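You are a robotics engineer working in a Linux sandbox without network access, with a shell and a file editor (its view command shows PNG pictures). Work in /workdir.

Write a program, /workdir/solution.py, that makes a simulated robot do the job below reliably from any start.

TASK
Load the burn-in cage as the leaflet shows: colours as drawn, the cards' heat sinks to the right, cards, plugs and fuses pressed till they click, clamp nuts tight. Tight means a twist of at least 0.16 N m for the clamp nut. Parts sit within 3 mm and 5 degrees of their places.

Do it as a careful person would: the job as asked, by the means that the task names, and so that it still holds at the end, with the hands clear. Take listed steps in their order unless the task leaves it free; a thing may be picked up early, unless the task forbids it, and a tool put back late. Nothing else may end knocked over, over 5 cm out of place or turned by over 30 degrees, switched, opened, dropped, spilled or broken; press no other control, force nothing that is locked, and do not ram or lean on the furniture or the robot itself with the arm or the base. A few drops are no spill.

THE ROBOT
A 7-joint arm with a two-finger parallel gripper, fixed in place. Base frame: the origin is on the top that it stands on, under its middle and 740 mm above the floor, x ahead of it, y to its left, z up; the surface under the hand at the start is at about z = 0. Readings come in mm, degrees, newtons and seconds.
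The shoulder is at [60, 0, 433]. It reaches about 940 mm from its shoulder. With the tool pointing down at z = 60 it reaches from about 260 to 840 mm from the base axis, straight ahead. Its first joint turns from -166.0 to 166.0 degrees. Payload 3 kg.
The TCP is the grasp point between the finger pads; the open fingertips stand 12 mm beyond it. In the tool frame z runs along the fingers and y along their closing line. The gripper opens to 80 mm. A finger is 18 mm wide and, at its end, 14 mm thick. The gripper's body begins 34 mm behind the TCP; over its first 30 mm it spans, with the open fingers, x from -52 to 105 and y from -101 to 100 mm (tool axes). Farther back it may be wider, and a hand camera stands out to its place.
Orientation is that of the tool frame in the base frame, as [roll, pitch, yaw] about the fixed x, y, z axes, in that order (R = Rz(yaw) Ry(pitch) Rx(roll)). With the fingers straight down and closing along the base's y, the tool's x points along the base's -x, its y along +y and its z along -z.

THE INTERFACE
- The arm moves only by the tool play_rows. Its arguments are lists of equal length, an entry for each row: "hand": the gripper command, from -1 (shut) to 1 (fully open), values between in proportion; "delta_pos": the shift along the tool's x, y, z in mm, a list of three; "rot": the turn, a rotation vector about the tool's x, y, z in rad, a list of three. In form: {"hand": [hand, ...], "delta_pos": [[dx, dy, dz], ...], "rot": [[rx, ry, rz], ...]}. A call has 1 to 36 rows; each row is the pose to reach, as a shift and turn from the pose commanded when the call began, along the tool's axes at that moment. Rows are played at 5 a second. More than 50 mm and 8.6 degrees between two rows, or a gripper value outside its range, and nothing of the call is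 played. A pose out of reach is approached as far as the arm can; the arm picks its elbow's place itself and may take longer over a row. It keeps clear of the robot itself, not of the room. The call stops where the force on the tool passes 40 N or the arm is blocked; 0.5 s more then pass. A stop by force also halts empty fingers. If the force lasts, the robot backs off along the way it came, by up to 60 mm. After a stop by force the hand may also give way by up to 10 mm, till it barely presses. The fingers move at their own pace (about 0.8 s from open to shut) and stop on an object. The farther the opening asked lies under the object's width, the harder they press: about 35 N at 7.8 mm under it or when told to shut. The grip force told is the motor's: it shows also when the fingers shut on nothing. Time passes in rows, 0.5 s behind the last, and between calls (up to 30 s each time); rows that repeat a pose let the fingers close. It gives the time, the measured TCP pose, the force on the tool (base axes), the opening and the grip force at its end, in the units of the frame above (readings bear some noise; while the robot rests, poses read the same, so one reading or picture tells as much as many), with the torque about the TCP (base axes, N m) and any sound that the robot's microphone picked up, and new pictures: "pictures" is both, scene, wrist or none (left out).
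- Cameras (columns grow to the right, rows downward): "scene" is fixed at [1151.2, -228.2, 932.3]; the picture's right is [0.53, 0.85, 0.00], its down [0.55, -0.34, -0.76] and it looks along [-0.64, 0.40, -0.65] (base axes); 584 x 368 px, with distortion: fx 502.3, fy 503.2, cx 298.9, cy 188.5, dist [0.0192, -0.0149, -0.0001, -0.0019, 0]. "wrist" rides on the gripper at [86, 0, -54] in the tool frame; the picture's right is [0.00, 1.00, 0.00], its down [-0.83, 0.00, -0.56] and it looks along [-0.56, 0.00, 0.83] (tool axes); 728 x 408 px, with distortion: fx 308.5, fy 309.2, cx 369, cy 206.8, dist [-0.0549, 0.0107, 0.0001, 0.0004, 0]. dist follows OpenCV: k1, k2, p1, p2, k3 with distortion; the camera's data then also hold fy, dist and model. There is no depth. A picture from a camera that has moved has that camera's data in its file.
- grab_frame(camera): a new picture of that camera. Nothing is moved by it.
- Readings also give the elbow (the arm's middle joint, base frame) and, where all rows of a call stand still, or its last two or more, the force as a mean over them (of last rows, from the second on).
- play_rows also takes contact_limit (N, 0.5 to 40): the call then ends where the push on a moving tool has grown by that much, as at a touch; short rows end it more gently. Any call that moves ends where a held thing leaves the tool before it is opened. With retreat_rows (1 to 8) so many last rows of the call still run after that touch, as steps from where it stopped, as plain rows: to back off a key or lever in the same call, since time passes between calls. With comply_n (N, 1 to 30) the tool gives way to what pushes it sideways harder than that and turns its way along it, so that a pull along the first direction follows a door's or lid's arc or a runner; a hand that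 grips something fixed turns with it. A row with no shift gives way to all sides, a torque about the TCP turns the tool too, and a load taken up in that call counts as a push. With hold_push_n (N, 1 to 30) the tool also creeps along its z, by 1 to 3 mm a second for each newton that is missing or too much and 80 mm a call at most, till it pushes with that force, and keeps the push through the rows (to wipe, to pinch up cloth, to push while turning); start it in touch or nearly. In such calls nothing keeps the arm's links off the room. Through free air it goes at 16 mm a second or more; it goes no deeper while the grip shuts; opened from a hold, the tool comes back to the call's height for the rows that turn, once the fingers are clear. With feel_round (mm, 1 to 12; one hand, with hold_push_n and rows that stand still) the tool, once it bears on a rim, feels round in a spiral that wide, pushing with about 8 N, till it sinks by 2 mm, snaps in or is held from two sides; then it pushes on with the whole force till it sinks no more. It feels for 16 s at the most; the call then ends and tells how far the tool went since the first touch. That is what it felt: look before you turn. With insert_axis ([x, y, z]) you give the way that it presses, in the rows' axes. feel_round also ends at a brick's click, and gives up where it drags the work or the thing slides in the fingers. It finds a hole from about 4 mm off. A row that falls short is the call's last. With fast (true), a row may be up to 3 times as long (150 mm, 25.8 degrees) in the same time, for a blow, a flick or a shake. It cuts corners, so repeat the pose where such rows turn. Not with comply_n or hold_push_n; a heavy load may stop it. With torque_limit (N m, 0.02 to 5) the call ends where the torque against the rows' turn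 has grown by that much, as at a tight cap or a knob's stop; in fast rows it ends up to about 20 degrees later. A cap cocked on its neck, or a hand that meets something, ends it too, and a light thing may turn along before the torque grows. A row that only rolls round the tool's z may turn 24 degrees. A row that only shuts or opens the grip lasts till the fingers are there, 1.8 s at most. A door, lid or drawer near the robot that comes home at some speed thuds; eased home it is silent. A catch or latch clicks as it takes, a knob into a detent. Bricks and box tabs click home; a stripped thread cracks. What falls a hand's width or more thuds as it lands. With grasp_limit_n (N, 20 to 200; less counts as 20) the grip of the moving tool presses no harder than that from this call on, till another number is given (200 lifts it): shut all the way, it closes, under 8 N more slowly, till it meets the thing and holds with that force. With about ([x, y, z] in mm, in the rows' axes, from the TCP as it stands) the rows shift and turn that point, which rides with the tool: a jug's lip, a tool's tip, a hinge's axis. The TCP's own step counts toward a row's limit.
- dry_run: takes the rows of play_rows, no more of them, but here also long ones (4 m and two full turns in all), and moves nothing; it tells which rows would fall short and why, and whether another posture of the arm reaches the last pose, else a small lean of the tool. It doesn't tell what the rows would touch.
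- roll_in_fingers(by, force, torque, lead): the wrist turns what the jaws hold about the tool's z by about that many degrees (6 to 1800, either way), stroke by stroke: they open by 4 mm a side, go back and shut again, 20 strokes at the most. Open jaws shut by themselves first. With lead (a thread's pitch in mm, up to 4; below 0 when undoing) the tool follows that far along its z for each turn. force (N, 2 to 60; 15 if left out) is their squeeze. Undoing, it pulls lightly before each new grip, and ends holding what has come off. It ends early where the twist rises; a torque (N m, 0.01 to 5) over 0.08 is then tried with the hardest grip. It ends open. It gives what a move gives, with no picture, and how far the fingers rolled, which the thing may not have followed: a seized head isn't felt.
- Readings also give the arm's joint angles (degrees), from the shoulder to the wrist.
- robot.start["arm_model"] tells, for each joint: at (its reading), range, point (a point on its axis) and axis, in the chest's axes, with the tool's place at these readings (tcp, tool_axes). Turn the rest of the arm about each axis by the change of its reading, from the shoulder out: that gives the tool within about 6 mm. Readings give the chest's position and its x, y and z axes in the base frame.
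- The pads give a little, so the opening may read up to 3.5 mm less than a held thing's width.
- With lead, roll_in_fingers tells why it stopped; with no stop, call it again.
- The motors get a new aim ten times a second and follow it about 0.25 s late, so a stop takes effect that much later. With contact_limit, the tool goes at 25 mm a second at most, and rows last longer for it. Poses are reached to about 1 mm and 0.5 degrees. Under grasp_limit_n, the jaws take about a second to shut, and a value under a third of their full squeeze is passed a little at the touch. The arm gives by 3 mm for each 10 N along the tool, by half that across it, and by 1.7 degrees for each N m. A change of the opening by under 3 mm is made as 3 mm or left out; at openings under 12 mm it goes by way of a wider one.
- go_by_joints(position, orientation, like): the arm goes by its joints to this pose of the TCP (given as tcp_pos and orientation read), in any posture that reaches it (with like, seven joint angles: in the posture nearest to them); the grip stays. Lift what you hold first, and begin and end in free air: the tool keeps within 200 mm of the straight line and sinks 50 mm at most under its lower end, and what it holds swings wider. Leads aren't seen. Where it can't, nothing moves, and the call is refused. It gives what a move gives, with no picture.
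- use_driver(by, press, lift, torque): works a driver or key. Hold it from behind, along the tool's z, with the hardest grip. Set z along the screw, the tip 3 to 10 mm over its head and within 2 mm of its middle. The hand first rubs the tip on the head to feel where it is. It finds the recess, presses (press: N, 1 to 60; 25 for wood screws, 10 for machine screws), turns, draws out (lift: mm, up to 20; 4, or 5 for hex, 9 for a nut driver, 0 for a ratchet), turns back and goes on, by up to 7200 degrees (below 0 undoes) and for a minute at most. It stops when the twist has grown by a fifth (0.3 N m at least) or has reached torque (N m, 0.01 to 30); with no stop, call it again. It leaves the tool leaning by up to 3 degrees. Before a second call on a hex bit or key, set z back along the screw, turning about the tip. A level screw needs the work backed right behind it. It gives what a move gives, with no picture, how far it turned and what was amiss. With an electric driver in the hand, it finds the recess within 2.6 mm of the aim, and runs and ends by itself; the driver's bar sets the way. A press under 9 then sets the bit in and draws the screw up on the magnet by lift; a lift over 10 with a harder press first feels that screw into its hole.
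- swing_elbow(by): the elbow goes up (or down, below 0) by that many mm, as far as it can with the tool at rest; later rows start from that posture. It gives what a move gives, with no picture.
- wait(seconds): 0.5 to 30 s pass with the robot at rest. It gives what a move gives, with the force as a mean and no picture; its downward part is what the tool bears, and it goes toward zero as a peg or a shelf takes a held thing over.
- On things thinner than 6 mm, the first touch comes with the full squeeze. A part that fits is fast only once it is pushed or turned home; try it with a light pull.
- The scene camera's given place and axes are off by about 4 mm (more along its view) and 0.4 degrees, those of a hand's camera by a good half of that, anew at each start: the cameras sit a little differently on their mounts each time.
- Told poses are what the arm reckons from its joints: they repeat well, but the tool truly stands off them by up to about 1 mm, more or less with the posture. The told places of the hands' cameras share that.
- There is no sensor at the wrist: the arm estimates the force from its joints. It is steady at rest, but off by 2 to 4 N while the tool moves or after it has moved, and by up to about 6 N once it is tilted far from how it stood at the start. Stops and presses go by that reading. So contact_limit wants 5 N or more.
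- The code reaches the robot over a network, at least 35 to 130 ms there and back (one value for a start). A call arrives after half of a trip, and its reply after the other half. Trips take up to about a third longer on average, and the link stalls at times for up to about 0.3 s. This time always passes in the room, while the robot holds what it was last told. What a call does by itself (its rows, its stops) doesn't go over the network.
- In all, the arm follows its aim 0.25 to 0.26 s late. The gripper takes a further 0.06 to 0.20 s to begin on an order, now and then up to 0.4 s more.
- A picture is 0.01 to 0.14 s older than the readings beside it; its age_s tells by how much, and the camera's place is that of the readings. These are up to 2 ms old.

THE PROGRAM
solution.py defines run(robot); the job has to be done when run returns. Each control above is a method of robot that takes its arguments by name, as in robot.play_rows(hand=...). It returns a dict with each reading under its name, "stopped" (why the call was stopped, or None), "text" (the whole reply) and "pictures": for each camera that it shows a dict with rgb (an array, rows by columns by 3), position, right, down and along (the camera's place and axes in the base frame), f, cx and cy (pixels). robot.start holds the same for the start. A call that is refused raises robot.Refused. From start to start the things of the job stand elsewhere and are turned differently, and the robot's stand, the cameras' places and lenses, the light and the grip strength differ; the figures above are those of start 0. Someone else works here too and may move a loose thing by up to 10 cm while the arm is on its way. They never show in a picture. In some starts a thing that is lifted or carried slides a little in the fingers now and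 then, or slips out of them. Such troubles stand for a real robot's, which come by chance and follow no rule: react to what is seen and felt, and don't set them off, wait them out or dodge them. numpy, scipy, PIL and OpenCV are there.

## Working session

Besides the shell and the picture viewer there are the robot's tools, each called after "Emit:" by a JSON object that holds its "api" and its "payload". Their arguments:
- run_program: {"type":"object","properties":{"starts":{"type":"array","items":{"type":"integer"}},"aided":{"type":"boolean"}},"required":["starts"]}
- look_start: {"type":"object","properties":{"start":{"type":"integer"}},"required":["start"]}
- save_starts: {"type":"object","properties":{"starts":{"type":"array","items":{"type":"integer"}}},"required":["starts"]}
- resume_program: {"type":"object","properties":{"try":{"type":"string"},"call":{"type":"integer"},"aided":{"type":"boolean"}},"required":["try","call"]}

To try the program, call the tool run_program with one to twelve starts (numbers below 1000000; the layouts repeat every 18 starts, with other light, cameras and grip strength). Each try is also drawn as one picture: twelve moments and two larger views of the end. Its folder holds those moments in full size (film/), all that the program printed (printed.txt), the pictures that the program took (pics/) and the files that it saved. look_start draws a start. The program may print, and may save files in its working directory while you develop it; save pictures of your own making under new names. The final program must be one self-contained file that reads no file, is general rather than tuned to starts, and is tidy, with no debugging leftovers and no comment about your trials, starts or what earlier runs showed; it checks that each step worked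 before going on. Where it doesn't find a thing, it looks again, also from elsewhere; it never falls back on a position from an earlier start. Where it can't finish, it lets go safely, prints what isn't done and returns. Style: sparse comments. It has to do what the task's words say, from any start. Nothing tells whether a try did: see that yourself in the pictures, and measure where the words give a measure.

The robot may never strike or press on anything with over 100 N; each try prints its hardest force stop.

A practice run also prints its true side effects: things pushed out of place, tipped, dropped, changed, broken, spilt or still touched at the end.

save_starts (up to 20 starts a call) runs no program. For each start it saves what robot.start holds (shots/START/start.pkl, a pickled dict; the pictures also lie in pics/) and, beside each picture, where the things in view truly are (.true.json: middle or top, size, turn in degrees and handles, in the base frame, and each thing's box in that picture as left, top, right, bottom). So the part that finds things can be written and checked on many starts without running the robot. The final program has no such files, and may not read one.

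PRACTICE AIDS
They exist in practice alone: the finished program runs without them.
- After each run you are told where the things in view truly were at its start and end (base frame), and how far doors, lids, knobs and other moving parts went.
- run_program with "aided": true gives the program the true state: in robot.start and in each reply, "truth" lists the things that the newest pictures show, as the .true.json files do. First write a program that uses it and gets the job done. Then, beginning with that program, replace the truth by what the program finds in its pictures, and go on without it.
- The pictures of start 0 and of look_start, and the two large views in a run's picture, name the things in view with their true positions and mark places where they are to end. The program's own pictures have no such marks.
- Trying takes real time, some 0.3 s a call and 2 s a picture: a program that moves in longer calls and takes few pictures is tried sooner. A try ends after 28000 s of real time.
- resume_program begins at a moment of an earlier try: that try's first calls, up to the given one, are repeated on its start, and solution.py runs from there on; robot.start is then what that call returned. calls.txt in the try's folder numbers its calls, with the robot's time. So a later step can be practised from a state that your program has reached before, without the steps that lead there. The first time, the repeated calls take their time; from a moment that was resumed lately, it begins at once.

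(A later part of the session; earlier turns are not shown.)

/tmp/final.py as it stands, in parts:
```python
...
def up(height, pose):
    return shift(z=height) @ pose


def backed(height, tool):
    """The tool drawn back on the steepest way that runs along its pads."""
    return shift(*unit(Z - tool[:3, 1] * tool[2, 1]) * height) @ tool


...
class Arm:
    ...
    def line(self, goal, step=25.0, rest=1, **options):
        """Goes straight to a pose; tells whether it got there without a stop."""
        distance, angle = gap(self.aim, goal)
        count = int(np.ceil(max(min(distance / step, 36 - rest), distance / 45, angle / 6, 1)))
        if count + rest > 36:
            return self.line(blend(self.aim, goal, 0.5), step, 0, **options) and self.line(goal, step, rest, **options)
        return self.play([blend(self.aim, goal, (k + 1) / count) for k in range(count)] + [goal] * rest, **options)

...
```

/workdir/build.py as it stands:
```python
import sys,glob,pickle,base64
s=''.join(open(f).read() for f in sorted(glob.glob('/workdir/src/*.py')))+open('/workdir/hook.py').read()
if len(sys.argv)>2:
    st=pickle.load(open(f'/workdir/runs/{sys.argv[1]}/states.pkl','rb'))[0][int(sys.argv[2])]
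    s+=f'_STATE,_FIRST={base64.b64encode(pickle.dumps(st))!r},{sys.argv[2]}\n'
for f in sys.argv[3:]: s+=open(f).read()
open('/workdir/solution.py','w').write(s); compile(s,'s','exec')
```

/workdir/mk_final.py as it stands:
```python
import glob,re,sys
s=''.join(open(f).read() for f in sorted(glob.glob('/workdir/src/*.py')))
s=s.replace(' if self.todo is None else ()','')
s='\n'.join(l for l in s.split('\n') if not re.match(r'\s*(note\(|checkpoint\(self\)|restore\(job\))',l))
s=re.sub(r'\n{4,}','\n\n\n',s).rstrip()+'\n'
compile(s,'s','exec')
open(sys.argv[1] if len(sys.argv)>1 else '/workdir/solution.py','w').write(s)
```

```bash
cd /workdir && python3 mk_final.py && cat src/a_geometry.py src/c_body.py src/e_arm.py
```

```text
"""Loads the burn-in cage as its leaflet shows: guides, cards, plugs, fuses, bar, nuts.

Lengths are in mm, angles in degrees. Poses are 4 x 4 matrices. The kit frame lies on the
table under the middle of the cage's board: x to the right, y toward the leaflet, z up.
"""
import collections
import contextlib
import copy
import functools
import itertools

import cv2
import numpy as np
from scipy.ndimage import gaussian_filter, maximum_filter
from scipy.spatial.transform import Rotation

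X, Y, Z = np.eye(3)


# ---------------------------------------------------------------- poses

def shift(x=0.0, y=0.0, z=0.0):
    T = np.eye(4)
    T[:3, 3] = x, y, z
    return T


def twist(vector):
    """A turn given as a rotation vector in degrees."""
    T = np.eye(4)
    T[:3, :3] = cv2.Rodrigues(np.radians(np.asarray(vector, float)))[0]
    return T


def turn(axis, degrees):
    return twist(axis * degrees)


def nudge(six):
    return shift(*six[:3]) @ twist(six[3:6])


def inverse(T):
    out = np.eye(4)
    out[:3, :3] = T[:3, :3].T
    out[:3, 3] = -T[:3, :3].T @ T[:3, 3]
    return out


def apply(T, points):
    return np.asarray(points, float) @ T[:3, :3].T + T[:3, 3]


def rotation_of(T):
    return np.degrees(Rotation.from_matrix(T[:3, :3]).as_rotvec())


def heading(vector):
    return float(np.degrees(np.arctan2(vector[1], vector[0])))


def wrap(angle, period=360.0):
    return (angle + period / 2) % period - period / 2


def unit(v):
    return v / (np.linalg.norm(v, axis=-1, keepdims=True) + 1e-12)


def norm(v):
    return float(np.linalg.norm(v))


def gap(A, B):
    """Distance and angle between two poses."""
    return norm(A[:3, 3] - B[:3, 3]), norm(rotation_of(inverse(A) @ B))


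def blend(A, B, t):
    T = A @ twist(rotation_of(inverse(A) @ B) * t)
    T[:3, 3] = A[:3, 3] + (B[:3, 3] - A[:3, 3]) * t
    return T


def tool_pose(reading):
    T = shift(*reading["tcp_pos"])
    T[:3, :3] = Rotation.from_euler("xyz", reading["orientation"], degrees=True).as_matrix()
    return T


def up(height, pose):
    return shift(z=height) @ pose


def backed(height, tool):
    """The tool drawn back on the steepest way that runs along its pads."""
    return shift(*unit(Z - tool[:3, 1] * tool[2, 1]) * height) @ tool


def hand_down(point, yaw, lean=0.0):
    """Fingers down, the camera looking toward yaw; a lean above 0 lowers the camera's side."""
    return shift(*point) @ turn(Z, yaw) @ turn(Y, 180.0 - lean)


# ---------------------------------------------------------------- the arm's kinematics and room

LINKS = [(0, 0, 0), (0, 0, -90), (0, 316, 90), (82.5, 0, 90), (-82.5, 384, -90), (0, 0, 90), (88, 0, 90)]
TOOL = shift(z=207.0) @ turn(Z, 135.0)
READ_SIGN = np.array([1, 1, 1, -1, 1, -1, 1])
READ_ZERO = np.array([0, 0, 0, 0, 0, 180, 45])
LEVERS = np.array([9.0, 9.0, 7.0, 7.0, 4.0, 4.0, 2.0])  # about how many mm the hand moves for a degree
LINK_BOXES = [(1, (-55, -194, -55), (55, 55, 115)), (2, (-55, -55, -121), (130, 105, 55)),
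              (3, (-130, -55, -55), (55, 120, 105)), (4, (-55, -55, -265), (55, 75, -130)),
              (4, (-50, 30, -150), (50, 128, 52)), (5, (-48, -51, -44), (132, 80, 56))]


def link_frames(joints):
    """The frames of the seven joints and of the tool, from the shoulder, for joint readings."""
    T, frames = np.eye(4), []
    for (a, d, alpha), q in zip(LINKS, np.radians(READ_ZERO + READ_SIGN * np.asarray(joints))):
        c, s, ca, sa = np.cos(q), np.sin(q), np.cos(np.radians(alpha)), np.sin(np.radians(alpha))
        T = T @ np.array([[c, -s, 0, a], [s * ca, c * ca, -sa, -sa * d], [s * sa, c * sa, ca, ca * d], [0, 0, 0, 1]])
        frames.append(T)
    return frames + [T @ TOOL]


def postures(tool, limits, step=1.0):
    """Joint readings that reach a tool pose given from the shoulder, swept over the last joint."""
    last = tool @ inverse(TOOL)
    q7 = np.radians(READ_ZERO[6] + np.arange(limits[6, 0], limits[6, 1], step))
    x6 = np.outer(np.cos(q7), last[:3, 0]) - np.outer(np.sin(q7), last[:3, 1])
    y6 = np.tile(-last[:3, 2], (len(q7), 1))
    z6 = np.cross(x6, y6)
    wrist = last[:3, 3] - 88 * x6
    upper, fore, span = np.hypot(316, 82.5), np.hypot(384, 82.5), np.linalg.norm(wrist, axis=1)
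    found = []
    with np.errstate(invalid="ignore"):
        bend = np.arccos((upper ** 2 + fore ** 2 - span ** 2) / (2 * upper * fore))
        q4 = np.arctan2(316, 82.5) + np.arctan2(384, 82.5) + bend - 2 * np.pi
        slant = np.arccos((fore ** 2 + span ** 2 - upper ** 2) / (2 * fore * span)) + np.arctan2(82.5, 384)
        wx, wy = np.sum(wrist * x6, 1), np.sum(wrist * y6, 1)
        for side in (1, -1):
            q6 = np.arctan2(wx, wy) + side * np.arccos(span * np.cos(slant) / np.hypot(wx, wy))
            z5 = np.sin(q6)[:, None] * x6 + np.cos(q6)[:, None] * y6
            x5 = np.cos(q6)[:, None] * x6 - np.sin(q6)[:, None] * y6
            x4 = unit(z5 * np.sum(wrist * z5, 1)[:, None] - wrist)
            z4 = np.cross(x4, z5)
            q5 = np.arctan2(-np.sum(x5 * z4, 1), np.sum(x5 * x4, 1))
            z3 = np.sin(q4)[:, None] * x4 + np.cos(q4)[:, None] * z5
            x3 = np.cos(q4)[:, None] * x4 - np.sin(q4)[:, None] * z5
            for flip in (1, -1):
                q1, q2 = np.arctan2(flip * z3[:, 1], flip * z3[:, 0]), flip * np.arccos(z3[:, 2])
                z2 = np.c_[-np.sin(q1), np.cos(q1), 0 * q1]
                q3 = np.arctan2(np.sum(x3 * z2, 1), np.sum(x3 * np.cross(z2, z3), 1))
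                found.append(np.degrees(np.c_[q1, q2, q3, q4, q5, q6, q7]))
        joints = (np.vstack(found) - READ_ZERO) * READ_SIGN
        joints[:, 5] = wrap(joints[:, 5])
        return joints[np.all((joints >= limits[:, 0]) & (joints <= limits[:, 1]), 1)]


def box(low, high, pose=np.eye(4)):
    """A box as its pose with the half sizes in the last row."""
    low, high = np.array(low, float), np.array(high, float)
    B = pose @ shift(*(low + high) / 2)
    B[3, :3] = np.abs(high - low) / 2
    return B


def corners_of(B):
    return apply(B, np.array(list(itertools.product((-1, 1), repeat=3))) * B[3, :3])


def carry(T, boxes):
    boxes = np.array(boxes, float).reshape(-1, 4, 4)
    out = boxes.copy()
    out[:, :3] = T[:3, :3] @ boxes[:, :3]
    out[:, :3, 3] += T[:3, 3]
    return out


def clearance(first, second, each=False):
    """The least distance between two sets of boxes by separating axes, in all or to each of the second."""
    if not len(first) or not len(second):
        return 999.0
    A, B = first[:, None], second[None]
    R = np.swapaxes(A[..., :3, :3], -1, -2) @ B[..., :3, :3]
    t = np.einsum("...ji,...j->...i", A[..., :3, :3], B[..., :3, 3] - A[..., :3, 3])
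    a, b = np.broadcast_arrays(A[..., 3, :3], B[..., 3, :3])
    S = np.abs(R)
    along_a = np.abs(t) - a - np.einsum("...ij,...j->...i", S, b)
    along_b = np.abs(np.einsum("...ij,...i->...j", R, t)) - b - np.einsum("...ij,...i->...j", S, a)
    apart = np.maximum(along_a.max(-1), along_b.max(-1))
    near = apart < 40
    if near.any():
        R, S, t, a, b = R[near], S[near], t[near], a[near], b[near]
        p, q = [1, 2, 0], [2, 0, 1]
        across = (np.abs(t[:, q, None] * R[:, p] - t[:, p, None] * R[:, q])
                  - a[:, p, None] * S[:, q] - a[:, q, None] * S[:, p]
                  - b[:, None, p] * S[:, :, q] - b[:, None, q] * S[:, :, p])
        across = np.where(S < 0.999, across / np.sqrt(np.maximum(1 - R * R, 1e-4)), -999)
        apart[near] = np.maximum(apart[near], across.max((1, 2)))
    return apart.min(0) if each else float(apart.min())


def finger_boxes(opening):
    h = opening / 2
    parts = [((-9, h, -7), (9, h + 14, 10)), ((-7, h, 10), (7, h + 14, 12)),
             ((-10, h + 8, -15), (10, h + 21, -7)), ((-11, h + 12, -35), (11, h + 27, -15))]
    return np.array([box(np.multiply(low, (1, s, 1)), np.multiply(high, (1, s, 1))) for low, high in parts for s in (1, -1)])


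HAND_BOXES = np.array([
    box((-19, -101, -44), (19, 101, -34)), box((-23, -103, -70), (23, 103, -44)), box((-29, -103, -118), (29, 103, -70)),
    box((-53, -17, -84), (-23, 17, -45)), box((-14, -14, -14), (14, 14, 14), shift(95, 0, -67) @ turn(Y, -34)),
    box((25, -7, -103), (85, 7, -70)), box((-46, -96, -165), (46, 96, -115))])


def arm_boxes(frames):
    return np.array([box(low, high, frames[k]) for k, low, high in LINK_BOXES])




# ---------------------------------------------------------------- moving the arm

class Trouble(Exception):
    """A step did not work out."""


class Arm:
    """Moves the tool in the kit frame and keeps the hand and the links off known things."""

    def __init__(self, robot):
        self.robot, self.reading = robot, robot.start
        model = robot.start["arm_model"]
        self.limits = np.array(model["range"], float)
        self.shoulder_in_base = shift(*np.add(robot.start["chest position"], model["point"][0]))
        self.base, self.aim = np.eye(4), tool_pose(robot.start)
        self.mount = shift(86, 0, -54) @ twist((-26.8, -26.8, 87.1))
        self.width, self.gain, self.clicks = 80.0, 1.0, 0
        self.fixtures, self.parts, self.failures, self.refused = {}, [], [], []
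        self.held, self.hold, self.held_width = None, None, 0.0

    def move_frame(self, origin):
        self.base, self.aim = inverse(origin) @ self.base, inverse(origin) @ self.aim

    @property
    def pose(self):
        return self.base @ tool_pose(self.reading)

    @property
    def joints(self):
        return np.array(self.reading["joint angles"], float)

    @property
    def shoulder(self):
        return self.base @ self.shoulder_in_base

    @property
    def slipped(self):
        return bool(self.held) and self.width == 0 and self.reading["opening"] < max(self.held_width - 5, self.held_width / 3)

    def call(self, control, **arguments):
        self.reading = getattr(self.robot, control)(**arguments)
        sounds = " ".join(line for line in self.reading["text"].splitlines() if line.startswith("heard"))
        self.clicks += "snap" in sounds or "click" in sounds
        if self.slipped:
            raise Trouble(f"the {self.held.kind.label} slipped out of the fingers")
        return self.reading["stopped"]

    # -- what is free

    def obstacles(self, without=None):
        groups = [carry(self.base, STAND_BOXES), *self.fixtures.values()]
        groups += [p.boxes for p in self.parts if p is not without and p is not self.held]
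        return np.concatenate(groups)

    def hand_boxes(self, tool):
        groups = [HAND_BOXES, finger_boxes(self.reading["opening"])]
        if self.held:
            groups.append(carry(inverse(self.hold), self.held.kind.boxes))
        return carry(tool, np.concatenate(groups))

    def was_refused(self, joints):
        """Whether postures are like one that the robot would not take; the first and last joint hardly matter there."""
        near = np.zeros(np.shape(joints)[:-1], bool)
        for refused in self.refused:
            near |= np.all(np.abs(joints - refused) < (30, 15, 20, 4, 25, 15, 30), -1)
        return near

    def room_at(self, joints, obstacles):
        """The hand's and then the links' distance to each obstacle in a posture."""
        frames = [self.shoulder @ f for f in link_frames(joints)]
        obstacles = np.concatenate([obstacles, GROUND_BOXES])
        hand = clearance(self.hand_boxes(frames[-1]), np.concatenate([obstacles, carry(self.base, TRUNK_BOXES)]), each=True)
        return np.r_[hand, clearance(arm_boxes(frames), obstacles, each=True)]

    def posture(self, tool, near=None):
        """The best joint angles for a tool pose and how awkward they are, or None."""
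        Q = postures(inverse(self.shoulder) @ tool, self.limits, 2.0)
        margins = np.minimum(Q - self.limits[:, 0], self.limits[:, 1] - Q)
        margins[:, 3] = np.minimum(3 * margins[:, 3], Q[:, 3] - 35)
        keep = (margins.min(1) > 4) & (np.abs(Q[:, 2]) < 75) & ~self.was_refused(Q)
        if not keep.any():
            return None
        Q, margins = Q[keep], margins[keep]
        awkward = np.sum(np.clip(1 - margins / 20, 0, None) ** 2, 1) * 4 + (Q[:, 2] / 25) ** 2 + (Q[:, 4] / 90) ** 2
        best = np.argmin(awkward + (0 if near is None else np.sum(((Q - near) / 30) ** 2, 1)))
        return Q[best], float(awkward[best])

    def headroom(self, tool, joints, heights):
        """The greatest of these heights over a pose that the arm reaches without a wide swing, or the least."""
        for height in sorted(heights, reverse=True):
            found = self.posture(backed(height, tool), joints)
            if found and np.abs(found[0] - joints).max() < 20 + height / 4:
                break
        return height

    # -- straight moves

    def play(self, poses, **options):
        rows = [inverse(self.aim) @ p for p in poses]
        start = self.aim
        why = self.call(
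            "play_rows", hand=[float(np.clip(self.width / 40 - 1, -1, 1))] * len(rows), delta_pos=[r[:3, 3].tolist() for r in rows],
            rot=[np.radians(rotation_of(r)).tolist() for r in rows], **options)
        self.aim = poses[-1]
        way = poses[-1][:3, 3] - start[:3, 3]
        if why and "row's line" in why and norm(way) > 0.5:
            self.aim = blend(start, poses[-1], (self.pose[:3, 3] - start[:3, 3]) @ way / (way @ way))
        elif why or {"hold_push_n", "comply_n"} & set(options):
            self.aim = self.pose
        return not why

    def line(self, goal, step=25.0, rest=1, **options):
        """Goes straight to a pose; tells whether it got there without a stop."""
        distance, angle = gap(self.aim, goal)
        count = int(np.ceil(max(min(distance / step, 36 - rest), distance / 45, angle / 6, 1)))
        if count + rest > 36:
            return self.line(blend(self.aim, goal, 0.5), step, 0, **options) and self.line(goal, step, rest, **options)
        return self.play([blend(self.aim, goal, (k + 1) / count) for k in range(count)] + [goal] * rest, **options)

    def grip(self, width, **options):
        self.width = width
        self.play([self.aim], **options)
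        return self.reading["opening"]

    # -- long moves

    def path_is_free(self, a, b, obstacles, margin):
        ends = np.minimum(self.room_at(a, obstacles), self.room_at(b, obstacles))
        least = np.minimum(ends - 1, np.clip(ends.min() - 1, 10, margin))
        way = a + np.outer(np.linspace(0, 1, int(np.abs(b - a).max() / 3) + 3)[1:-1], b - a)
        return not self.was_refused(way[len(way) // 3:]).any() and all(
            np.all(self.room_at(q, obstacles) >= least) for q in way)

    def raised(self, joints, height):
        if not height:
            return joints
        tool = self.shoulder @ link_frames(joints)[-1]
        inward = unit((self.shoulder[:3, 3] - tool[:3, 3]) * (1, 1, 0))
        for sideways in (0, 0.3, -0.3, -0.6):
            found = self.posture(shift(*(Z + sideways * inward) * height) @ tool, joints)
            if found and np.abs(found[0] - joints).max() < 60:
                return found[0]
        return None

    def route(self, goal):
        """Postures that lead to the goal's, by way of higher ones where that is needed, or None."""
        start, obstacles = self.joints, self.obstacles()
        heights = sorted(itertools.product((0, 50, 110, 190, 280), repeat=2), key=sum)
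        ups = {h: self.raised(start, h) for h in {pair[0] for pair in heights}}
        downs = {h: self.raised(goal, h) for h in ups}
        for margin, (up, down) in itertools.product((25, 12), heights):
            if ups[up] is None or downs[down] is None:
                continue
            nodes = [start] + [ups[up]] * bool(up) + [downs[down]] * bool(down) + [goal]
            if all(self.room_at(q, obstacles).min() >= margin for q in nodes[1:-1]) and all(
                    self.path_is_free(a, b, obstacles, margin) for a, b in zip(nodes, nodes[1:])):
                return nodes
        return self.detour(start, goal, obstacles, 15) or self.detour(start, goal, obstacles, 7) or None

    def detour(self, start, goal, obstacles, margin):
        """Postures between two others, found by growing a random tree from each."""
        rng, ends = np.random.default_rng(0), [(q, self.room_at(q, obstacles) - 1) for q in (start, goal)]
        bounds = self.limits[:, 0] + 3, self.limits[:, 1] - 3

        def free_stretch(a, b):
            count = int(norm((b - a) * LEVERS) / 25) + 1
            for k in range(count):
                q = a + (b - a) * (k + 1) / count
                least = np.minimum(*(room + norm((q - end) * LEVERS) / 30 for end, room in ends)).clip(None, margin)
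                if np.any(self.room_at(q, obstacles) < least) or link_frames(q)[-1][2, 2] > 0.2:
                    return k / count
            return 1.0

        def grow(tree, target):
            branch = min(tree, key=lambda branch: norm((branch[-1] - target) * LEVERS))
            share = free_stretch(branch[-1], target)
            if share:
                tree.append(branch + [branch[-1] + (target - branch[-1]) * share])
            return share

        def length(nodes):
            return sum(norm((b - a) * LEVERS) for a, b in zip(nodes, nodes[1:]))

        def pulled_tight(nodes):
            for _ in range(150):
                if len(nodes) > 2:
                    k = rng.integers(1, len(nodes) - 1)
                    before, via, after = nodes[k - 1:k + 2]
                    moved = np.clip(via + ((before + after) / 2 - via) * rng.uniform(0, 0.7, 7), *bounds)
                    for piece in ([before, after], [before, moved, after])[rng.random() > 0.2:]:
                        if length(piece) < length([before, via, after]) and all(free_stretch(*pair) == 1 for pair in zip(piece, piece[1:])):
                            nodes = nodes[:k - 1] + piece + nodes[k + 2:]
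                            break
            return nodes

        trees, ways = ([[start]], [[goal]]), []
        for k in range(600):
            mine, other = trees[k % 2], trees[1 - k % 2]
            target = rng.normal(mine[rng.integers(len(mine))][-1], rng.choice((30, 70, 150)) / LEVERS)
            if not self.was_refused(target) and grow(mine, np.clip(target, *bounds)) and grow(other, mine[-1][-1]) == 1:
                ways.append(trees[0][-1][:-1] + trees[1][-1][::-1])
            if len(ways) == 5:
                break
        return ways and pulled_tight(min(ways, key=length))

    def swing(self, a, b, goal=None):
        """Moves by the joints, in pieces over which the tool goes almost straight; tells whether the robot agreed."""
        first, middle, last = (self.shoulder @ link_frames(q)[-1] for q in (a, (a + b) / 2, b))
        if norm(middle[:3, 3] - (first[:3, 3] + last[:3, 3]) / 2) < 20 and np.abs(b - a).max() < 120:
            aim = last if goal is None else goal
            T = inverse(self.base) @ aim
            angles = Rotation.from_matrix(T[:3, :3]).as_euler("xyz", degrees=True)
            try:
                why = self.call("go_by_joints", position=T[:3, 3].tolist(), orientation=angles.tolist(), like=b.tolist())
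            except self.robot.Refused:
                if np.abs(b - a).max() < 15:
                    self.refused.append(b)
                    return False
            else:
                self.aim = self.pose if why else aim
                if why:
                    raise Trouble("a move was stopped")
                return True
        return self.swing(a, (a + b) / 2) and self.swing((a + b) / 2, b, goal)

    def go(self, goal, near=None):
        """Goes to a pose by a free way; tells whether there was one."""
        for _ in range(4):
            found = self.posture(goal, near)
            nodes = found and self.route(found[0])
            if not nodes:
                break
            if all(self.swing(a, b, goal if b is nodes[-1] else None) for a, b in zip(nodes, nodes[1:])):
                return True
        return False

    def travel(self, goal, near):
        if not self.go(goal, near):
            raise Trouble("the arm found no free way")

    # -- pictures

    def look(self, goal=None, step=25.0):
        """Takes a picture, here or at the end of a straight move."""
        if not (self.play([self.aim], pictures="wrist") if goal is None else self.line(goal, step, 2, pictures="wrist")):
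            raise Trouble("a move was stopped")
        view = View(self.reading["pictures"]["wrist"], self.pose @ self.mount, self.pose, self.reading["opening"], self.gain)
        view.hide_box(carry(self.base, STAND_BOXES)[0])
        return view

    def look_at(self, point, distance, yaws=range(0, 360, 30), leans=(-30, -15, 0), square=0.0):
        """Points the hand's camera at a place from the handiest of these sides and takes a picture."""
        obstacles, options = self.obstacles(), []
        for yaw, (rank, lean) in itertools.product(yaws, enumerate(leans)):
            tool = hand_down((0, 0, 0), yaw, lean)
            tool = shift(*(point - apply(tool @ self.mount, distance * Z))) @ tool
            found = self.posture(tool)
            if found:
                options.append((found[1] + rank + np.abs(found[0] - self.joints).max() / 60 + square * abs(tool[1, 1]), tool, found[0]))
        options.sort(key=lambda option: option[0])
        for _, tool, joints in itertools.islice((option for option in options if self.room_at(option[2], obstacles).min() > 25), 2):
            if self.go(tool, joints):
                return self.look()
        return None
```

```bash
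cd /workdir && sed -n 60,172p src/f_find.py; cat src/g2_cards.py; grep -n "note\|checkpoint\|restore\|truth\|open(" solution.py; awk 'length>140' solution.py | wc -l; wc solution.py
```

```text
    arm.move_frame(origin)
    for view in views:
        view.pose = inverse(origin) @ view.pose
        view.tool = None if view.tool is None else inverse(origin) @ view.tool


def calibrate(arm, views):
    """Fits the mount of the hand's camera, and the working frame, to these views of the board."""
    origin, error, share = fit_board(views, (5, 5, 0.01, 0.01, 0.01, 2, 4, 4, 4, 1, 1, 1), (12, 9, 7, 5, 4, 3, 2, 2))
    note("calibrated", round(share, 2), len(views), error[:3, 3], rotation_of(error))
    if share < 0.6 or len(views) < 3:
        raise Trouble("the hand's camera could not be calibrated")
    arm.mount = arm.mount @ error
    for view in views:
        view.pose = view.pose @ error
    reframe(arm, origin, views)


def locate_kit(arm):
    """Moves the working frame onto the board and gives views of it from all sides."""
    arm.fixtures, arm.gain, views = {"unknown": np.array([box((-2000, -2000, -100), (2000, 2000, 240))])}, 1.0, []
    for bearing in (None, 0, 45, -45, 90, -90):
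        if bearing is not None:
            view = arm.look_at(apply(arm.base @ turn(Z, bearing), 480 * X), 470, leans=(-15, 0))
            views += [view] if view else []
        picture = arm.robot.grab_frame(camera="scene")["pictures"]["scene"]
        scene = View(picture, arm.base @ View.told_pose(picture))
        score, origin = find_board(views + [scene], apply(arm.base, 200 * X), 1000, 6.0)
        if score < 0.4:
            continue
        reframe(arm, origin, views + [scene])
        view = arm.look_at(BOARD_Z * Z, 380, leans=(-15, 0, -30))
        if view:
            views.append(view)
            starts = [find_board(some, (0, 0), 500, 4.0)[1] for some in ([view], views + [scene])]
            fits = [fit_board([view], (10, 10, 3, 0.01, 0.01, 3), (12, 12, 9, 6, 4, 3, 2), start=start) for start in starts]
            origin, _, share = max(fits, key=lambda found: found[2])
            if share > 0.68:
                break
    else:
        raise Trouble("the cage's board was not found")
    views = views[-1:]
    reframe(arm, origin, views)
    arm.fixtures = {"cage": CAGE_BOXES, "unknown": np.array([box((-520, -260, 0), (520, 240, 120))]),
                    "leaflet": leaflet_boxes(shift(0, 200) @ turn(X, 60), 310, 15)}
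    first = heading(-views[0].tool[:, 0])
    for offset, distance, leans in ((90, 250, (-30, -15)), (180, 290, (0, -15)), (270, 250, (-30, -15)), (0, 270, (10, 0))):
        view = arm.look_at(BOARD_Z * Z, distance, first + offset + np.array([0, -25, 25]), leans)
        views += [view] if view else []
    calibrate(arm, views)
    balance_colours(arm, views)
    return views


def balance_colours(arm, views):
    """Takes out the light's strength and cast, with the mat as the reference."""
    points = level_grid(MAT, 6, MAT_Z).reshape(-1, 3)
    points = points[inside(points, BOARD_EDGE) < -15]
    colours = []
    for view in views:
        uv = view.project(points)
        on_mat = view.shows(uv) & (sample(view.photo.mask("mat") - view.photo.mask("green"), uv) > 0.3)
        colours.append(sample(view.photo.rgb(), uv)[on_mat])
    arm.gain = np.array([96, 115, 101]) / np.median(np.vstack(colours), 0)
    for view in views:
        view.photo = Photo(view.photo.pixels, arm.gain)


DRAWING_AT = np.array([102, 48.5, 0])
DRAWING = Shape().add(rectangle(*DRAWING_AT[:2], 46, 34.8), -1, 0, "hole", solid=False)


def sheet_pose(x, y, yaw):
    """The leaflet's frame from the place of its drawing, the one headed 'from above'."""
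    return shift(x, y, 42) @ turn(Z, yaw) @ turn(X, 60) @ shift(*-DRAWING_AT)


def find_leaflet(views):
    """The leaflet's pose, or None."""
    green = [(x, y) for x in np.linspace(-41, 41, 7) for y in (-31.5, -7.5)] + [(x, y) for x in (-39, 39) for y in (-20, 3, 23)]
    paper = [(x, y) for x in np.linspace(-42, 42, 5) for y in (-39, 39)] + [(x, y) for x in (-50, 50) for y in (-30, -10, 10, 30)]
    probes = DRAWING_AT + np.array([(x, y, 0) for x, y in green + paper])
    weights = np.r_[np.ones(len(green)) / len(green), -np.ones(len(paper)) / len(paper)] / 2
    places, best = level_grid((-320, 340, 215, 330), 4, 0).reshape(-1, 1, 3), (0.45, None)
    for yaw in (-12, -6, 0, 6, 12):
        scores = vote(views, places + apply(sheet_pose(0, 0, yaw), probes), ["mat"])["mat"] @ weights
        if scores.max() > best[0]:
            best = scores.max(), np.r_[places[np.argmax(scores), 0, :2], yaw]
    if best[1] is None:
        return None
    x, share = fit(DRAWING, views, lambda x: (apply(sheet_pose(*best[1] + x), DRAWING.corners), [v.pose for v in views]),
                   (4, 4, 4), (10, 8, 6, 4, 3, 2), [(BOARD, BOARD.corners)])
    return sheet_pose(*best[1] + x) if share > 0.3 else None


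def read_colours(view, sheet):
    """The cards' and the plugs' colours from left to right, or None if one of them is unclear."""
    def placed(x):
        return sheet @ shift(*DRAWING_AT) @ nudge(x) @ shift(*-DRAWING_AT)

    x, share = fit(DRAWING, [view], lambda x: (apply(placed(x), DRAWING.corners), [view.pose]), (4, 4, 4, 3, 3, 3), (12, 9, 6, 4, 3, 2))
    rows = []
    for heights in ((55.5, 56.5, 57.5, 66, 67, 68), (30.5, 32, 33.5, 35, 36.5)):
        spots = [[(DRAWING_AT[0] + slot * 11.8 / 32 + dx, y, 0) for y in heights for dx in (-2, -1, 0, 1, 2)] for slot in SLOTS]
        uv = view.project(apply(placed(x), spots))
        red, green, blue = np.moveaxis(sample(view.photo.rgb(), uv), -1, 0)
        marks = np.array([red - green, np.minimum(red, green) - blue, blue - (red + green) / 2]) / (red + green + blue + 20)
        marks = np.percentile(marks, 75, axis=-1)
        _, second, first = np.sort(marks, 0)
        if share < 0.5 or not view.shows(uv).all() or first.min() < 0.04 or np.any(first < 1.4 * second):
            return None
        rows.append([COLOURS[k] for k in np.argmax(marks, 0)])
    return rows


# ---------------------------------------------------------------- finding a card that has fallen

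HANDLE, MAT_LABEL = np.array([0.0, 0.0, 32.0]), box((-58, 171, 0), (58, 188, MAT_Z))
HANDLE_PROBES = np.array(list(itertools.product((-4, 4), np.linspace(-18, 18, 7), (26, 38))), float)
PLATE_PROBES = np.array([(0, y, z) for y in np.linspace(-36, 36, 9) for z in np.linspace(-26, 26, 7)
                         if abs(y) > 30 or z < -20 or 15 < z < 20], float)
SINK_PROBES = np.array(list(itertools.product((5,), np.linspace(-17, 0, 4), np.linspace(-14, 6, 4))))


class Clues:
    """What the views say for and against a card's handle or plate at a place, beside the known things."""

    def __init__(self, kind, views, known, fixtures):
        self.views, self.maps = views, []
        alike = [p.boxes[0] for p in known if p.kind.colour == kind.colour] + list(fixtures["leaflet"])
        alike += [MAT_LABEL] * (kind.colour == "yellow")
        others = np.concatenate([p.boxes for p in known] + [boxes for name, boxes in fixtures.items() if name != "unknown"])
        for view in views:
            colour, green = view.photo.mask(kind.colour), view.photo.mask("green")
            new, bare = (view.without(map(corners_of, boxes)).free for boxes in (alike, others))
            handle = colour * new - (1 - colour) * (1 - 0.7 * np.maximum(green, 1 - bare))
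            plate = green * (0.4 + 0.6 * bare) - (1 - green) * (1 - colour) * (0.2 + 0.8 * bare)
            self.maps.append([cv2.GaussianBlur((m * view.free).astype(np.float32), (0, 0), 1.5) for m in (handle, plate)])

    def support(self, points, layer):
        total, count = 0, 1.0
        for view, maps in zip(self.views, self.maps):
            uv = view.project(points)
            shown = view.shows(uv) & ((points - view.pose[:3, 3]) @ view.pose[:3, 2] > 20)
            total, count = total + shown * sample(maps[layer], uv), count + shown
        return total / count

    def handles(self, window, count):
        """The likeliest places of a handle: spots of its colour, ranked by how well a whole card suits them."""
        points = np.array([level_grid(window, 6, z) for z in range(6, 140, 6)])
        scores = gaussian_filter(np.array([self.support(level, 0) for level in points]), 0.7)
        peaks = (scores == maximum_filter(scores, 7)) & (scores > 0)
        spots = points[peaks][np.argsort(-scores[peaks])][:2 * count]
        return sorted(spots, key=lambda spot: -np.sort(self.score(*self.scatter(spot)))[-10:].mean())[:count]

    @staticmethod
    def scatter(handle):
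        rng = np.random.default_rng(0)
        return rng.normal(handle, 4, (4000, 3)), Rotation.from_quat(rng.normal(size=(4000, 4))).as_matrix()

    def score(self, places, turns):
        handle, plate = (places[:, None] + (probes - HANDLE) @ np.swapaxes(turns, 1, 2) for probes in (HANDLE_PROBES, PLATE_PROBES))
        sunk = np.clip(ground(plate) - plate[..., 2], 0, None).max(1)
        return self.support(handle, 0).mean(1) + 0.7 * self.support(plate, 1).mean(1) - sunk / 30

    def poses(self, handle):
        """Unlike poses of a card with its handle about here, the likeliest first: a random search."""
        rng, keep, brood = np.random.default_rng(0), 60, 24
        places, turns = self.scatter(handle)
        best = np.argsort(-self.score(places, turns))[:keep]
        for reach in np.geomspace(3.5, 0.7, 9):
            steps = rng.normal(0, reach, (keep * brood, 6)) * (np.arange(keep * brood) % brood > 0)[:, None]
            places = np.repeat(places[best], brood, 0) + steps[:, :3]
            turns = np.repeat(turns[best], brood, 0) @ Rotation.from_rotvec(steps[:, 3:] * (2, 4, 2), degrees=True).as_matrix()
            scores = self.score(places, turns)
            best = scores.reshape(keep, brood).argmax(1) + brood * np.arange(keep)
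        found = []
        for k in best[np.argsort(-scores[best])]:
            pose = shift(*places[k] - turns[k] @ HANDLE)
            pose[:3, :3] = turns[k]
            if all(min(gap(pose, other @ same)[1] for same in (np.eye(4), turn(Z, 180))) > 12 for other in found):
                found.append(pose)
        return found


def heat_sink_evidence(pose, views, blockers):
    """Above 0 if the heat sink is on the side that this pose says: there it hides the plate's green."""
    evidence = 0.0
    for view in views:
        facing = unit(view.pose[:3, 3] - pose[:3, 3]) @ pose[:3, 0]
        points = apply(pose, np.vstack([SINK_PROBES * (np.sign(facing), np.sign(facing), 1), PLATE_PROBES]))
        uv, sink = view.project(points), np.arange(len(points)) < len(SINK_PROBES)
        shown = view.shows(uv) & ~np.any([shape.hides(corners, points, view.pose[:3, 3]) for shape, corners in blockers], 0)
        if (shown & sink).any() and (shown & ~sink).any():
            green = sample(view.photo.mask("green"), uv)
            evidence += facing * shown[sink].mean() * (0.6 * green[shown & ~sink].mean() - green[shown & sink].mean())
    return evidence


def fit_fallen_card(kind, handle, views, known, fixtures):
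    """The card that best explains a handle seen about here."""
    views = best_views(views, kind, shift(*handle - HANDLE), 6)
    clues, blockers = Clues(kind, views, known, fixtures), blockers_near(known, shift(*handle))

    def fitted(start):
        pose, share = fit_part(kind, start, views, (3, 3, 3, 5, 5, 5), (5, 4, 4, 3, 2), blockers)
        return Part(kind, pose, 0.75 * share + 0.25 * clues.score(apply(pose, HANDLE)[None], pose[None, :3, :3])[0])

    part = max(map(fitted, clues.poses(handle)[:8]), key=lambda part: part.score)
    for axis, angle in [(Y, a) for a in (15, -15, 30, -30, 45, -45, 90, -90)] + [(w, a) for w in (X, Z) for a in (12, -12, 25, -25)]:
        if part.score < 0.75:
            part = max(part, fitted(part.pose @ shift(*HANDLE) @ turn(axis, angle) @ shift(*-HANDLE)), key=lambda part: part.score)
    if heat_sink_evidence(part.pose, views, blockers) < 0:
        part.pose = part.pose @ turn(Z, 180)
    return Part(kind, fit_resting(kind, part.pose, views, blockers, (3, 2))[0], part.score, views)
1
  2271  15203 116782 solution.py
```

```bash
cd /workdir && cat lint.py; awk 'length>140 {print FILENAME": "FNR": "$0}' solution.py; python3 lint.py | head -30; tail -22 solution.py
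```

```text
import ast, builtins, symtable, sys, re
src=open(sys.argv[1] if len(sys.argv)>1 else 'solution.py').read()
top=symtable.symtable(src,'s','exec'); G={s.get_name() for s in top.get_symbols() if s.is_assigned() or s.is_imported() or s.is_namespace()}
used=set()
def walk(t):
    for s in t.get_symbols():
        if s.is_referenced() and (s.is_global() or t is top):
            used.add(s.get_name())
            if s.get_name() not in G and not hasattr(builtins,s.get_name()): print('undefined',s.get_name(),'in',t.get_name())
        elif t.get_type()=='function' and s.is_local() and not s.is_referenced() and not s.is_parameter() and not s.get_name().startswith(('_','.')) and not any(s.get_name() in [x.get_name() for x in c.get_symbols()] for c in t.get_children()): print('unused',s.get_name(),'in',t.get_name())
    for c in t.get_children(): walk(c)
walk(top); print('unused globals',[g for g in G-used if g[0]!='_'])
tree=ast.parse(src); defs={n.name for n in ast.walk(tree) if isinstance(n,ast.FunctionDef)}
attrs={n.attr for n in ast.walk(tree) if isinstance(n,ast.Attribute) and isinstance(n.ctx,ast.Store)}|defs
for n in ast.walk(tree):
    if isinstance(n,ast.Attribute) and isinstance(n.value,ast.Name) and n.value.id in('self','arm','part','kind','job','move','put','take','view','way','grip') and n.attr not in attrs: print('attr?',n.value.id,n.attr,n.lineno)
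loads={n.attr for n in ast.walk(tree) if isinstance(n,ast.Attribute) and isinstance(n.ctx,ast.Load)}
print('unused attrs',[a for a in attrs-loads-G-used if a[0]!='_' and len(re.findall(r'\b'+a+r'\b',src))<2])
solution.py: 1949:         if part.askew and not arm.line(backed(30, arm.aim), 5, 0, contact_limit=18) and not arm.line(up(30, arm.aim), 5, 0, contact_limit=18):
unused half in hide_fingers
unused inset in outline
unused corners in misses
unused z6 in postures
unused both in grips
undefined self in top
unused count in vote
unused error in state
unused heights in read_colours
unused slot in read_colours
unused yaw in guesses
unused across in fit_askew
unused fitted in find_parts
unused yaws in stops
unused rests in stops
unused drop in ways_to_lay_down
unused kind in sits
unused blockers in sits
unused trouble in do_step
unused globals ['PIN_Z', 'card_kind', 'run', 'plug_kind']
unused attrs []
                self.prepare()
                break
            except Trouble:
                if not attempts_left:
                    raise
                self.free_hand()
        while self.todo:
            self.do_step()
            del self.todo[0]


def run(robot):
    job = Job(robot)
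    try:
        job.work()
        print("The cage is loaded.")
    except Trouble as trouble:
        undone = ", ".join(kind.label for kind, _ in job.todo) if job.todo else "all steps"
        print(f"Stopped because {trouble}. Not done: {undone}.")
    for _ in range(2):
        with contextlib.suppress(Trouble):
            return job.free_hand()
```

```bash
cd /workdir && cat > /tmp/e.py <<'EOF'
import sys; sys.path.insert(0,'/workdir'); from ed import *
sub('i','''        if part.askew and not arm.line(backed(30, arm.aim), 5, 0, contact_limit=18) and not arm.line(up(30, arm.aim), 5, 0, contact_limit=18):
''','''        if part.askew and not any(arm.line(way(30, arm.aim), 5, 0, contact_limit=18) for way in (backed, up)):
''')
sub('/workdir/mk_final.py',"s=re.sub(","s=s.replace('except Trouble as trouble:\\n                self.mishaps','except Trouble:\\n                self.mishaps')\ns=re.sub(")
EOF
python3 /tmp/e.py && python3 mk_final.py /tmp/final.py && python3 lint.py /tmp/final.py | grep -c trouble; python3 build.py && python3 lint.py | grep -v "^unused [a-z0-9_]* in"; cat hook.py; df -h /workdir | tail -1
```

```text
0
undefined self in top
unused globals ['PIN_Z', 'plug_kind', 'card_kind']
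unused attrs []


import pickle as _pickle, time as _time, base64 as _b64, traceback as _tb
np.set_printoptions(suppress=True, precision=2, linewidth=220)
_KINDS = {k.label: k for k in [GUIDE, FUSE, BAR, NUT, *CARDS.values(), *PLUGS.values()]}
class _Log:
    def __init__(s): s.f, s.n = open('log.stream', 'wb'), 0
    def append(s, e): _pickle.dump(e, s.f); s.f.flush(); s.n += 1
    def __len__(s): return s.n
class _Spy:
    def __init__(s, robot):
        s._r, s.Refused, s.start, s.log, s.states, s.bases = robot, robot.Refused, dict(robot.start), _Log(), {}, {}
        if 'arm_model' not in s.start:
            s.start['arm_model'] = dict(range=[[-164.0, 164.0], [-99.0, 99.0], [-164.0, 164.0], [6.0, 174.0], [-164.0, 164.0], [-33.0, 179.0], [-209.0, 119.0]], point=[[60., 0, 0]])
        s.log.append(('start', {}, s._lean(s.start))); s.f = open('trace.txt', 'w'); s.arm = None; s.n = _FIRST
    def _lean(s, r):
        r = dict(r); r['pictures'] = {k: {a: (cv2.imencode('.png', b)[1] if a == 'rgb' else b) for a, b in p.items()} for k, p in (r.get('pictures') or {}).items()}
        return r
    def __getattr__(s, name):
        def call(**kw):
            s.n += 1
            try: r = getattr(s._r, name)(**kw)
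            except s.Refused as e:
                s.log.append((name, kw, str(e))); print(s.n, name, 'REFUSED', e, file=s.f, flush=True); raise
            s.log.append((name, kw, s._lean(r)))
            a = s.arm
            if a and r.get('pictures'): s.bases[s.n] = (len(s.log) - 1, _dump(a))
            if 'tcp_pos' in r:
                P = (a.base if a else np.eye(4)) @ tool_pose(r)
                extra = [l for l in r['text'].split('\n') if not l.startswith(('chest', 'elbow', 'joints allow', 'tcp_pos', 'orientation', 'time', 'contact_force', 'torque', 'opening', 'grip_force', 'joint angles', 'mean force', 'pictures', 'truth'))]
                opts = {k: v for k, v in kw.items() if k not in ('hand', 'delta_pos', 'rot', 'position', 'orientation', 'like')}
                print(s.n, name[:4], f"t{r['time']:.0f}", P[:3, 3].round(1), 'F', np.round((a.base[:3, :3] if a else np.eye(3)) @ r['contact_force'], 0), 'o', r['opening'], 'q', np.round(r['joint angles']).astype(int), opts or '', '; '.join(extra)[:300], file=s.f, flush=True)
                if r.get('truth') and a and r.get('pictures') and a.parts:
                    things = r['truth']['things'] if isinstance(r['truth'], dict) and 'things' in r['truth'] else r['truth']
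                    try:
                        t = min(things, key=lambda t: norm(apply(a.base, t['centre']) - P[:3, 3]))
                        print('  T', t['name'], apply(a.base, t['centre']).round(1), round(wrap(t['yaw'] + heading(a.base[:, 0]))), t['tilt'], file=s.f, flush=True)
                    except Exception as e: print('  T?', e, file=s.f)
            return r
        return call
    def note(s, *a):
        print('#', *a, file=s.f, flush=True)
def note(*a):
    if a[0] == 'TROUBLE': print('!', _SPY.n, a[1])
    if _SPY: _SPY.note(*a)
def describe(st):
    T = st.tool; return f"{T[:3,3].round().astype(int).tolist()} yaw{heading(np.cross(T[:3,1],Z)*-1):.0f} lean{np.degrees(np.arcsin(-T[2,0])):.0f}/{np.degrees(np.arcsin(T[2,1])):.0f} w{st.grip.width:.0f}+{st.opening-st.grip.width:.0f} c{st.cost:.1f}"
def _dump(a):
    d = {k: v for k, v in vars(a).items() if k not in ('robot', 'reading', 'parts', 'held')}
    d['parts'] = [{**vars(p), 'kind': p.kind.label, 'views': []} for p in a.parts]
    d['held'] = a.parts.index(a.held) if a.held in a.parts else None
    return copy.deepcopy(d)
def _load(a, d):
    d = dict(d); parts = []
    for v in d.pop('parts'):
        p = Part(_KINDS[v['kind']], v['pose']); vars(p).update({**v, 'kind': p.kind}); parts.append(p)
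    held = d.pop('held'); vars(a).update(d); a.parts = parts; a.held = None if held is None else parts[held]
def checkpoint(job):
    _SPY.states[_SPY.n] = dict(arm=_dump(job.arm), todo=[(k.label, s) for k, s in job.todo], lodged=job.arm.parts.index(job.lodged) if job.lodged else None)
    note('CHECKPOINT', _SPY.n, 'step', 19 - len(job.todo))
def restore(job):
    if _STATE:
        d = _pickle.loads(_b64.b64decode(_STATE)); _load(job.arm, d['arm']); job.todo = [(_KINDS[k], s) for k, s in d['todo']]
        job.arm.fixtures['cage'] = CAGE_BOXES; job.lodged = None if d.get('lodged') is None else job.arm.parts[d['lodged']]
_SPY = None
_Arm_init = Arm.__init__
def _init(self, robot):
    _Arm_init(self, robot)
    if isinstance(robot, _Spy): robot.arm = self
Arm.__init__ = _init
_run = run
def run(robot):
    global _SPY
    _SPY = _Spy(robot); t = _time.process_time()
    try: _run(_SPY)
    except Exception: print(_tb.format_exc()[-(900 if 'subset done' not in _tb.format_exc() else 12):])
    finally:
        _SPY.f.close(); _pickle.dump((_SPY.states, _SPY.bases), open('states.pkl', 'wb')); print('calls', _SPY.n, 'cpu', round(_time.process_time() - t), 'MB', __import__('resource').getrusage(0).ru_maxrss // 1024)
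_STATE, _FIRST = None, 0
/dev/vda        252G   14G   68G  17% /
```

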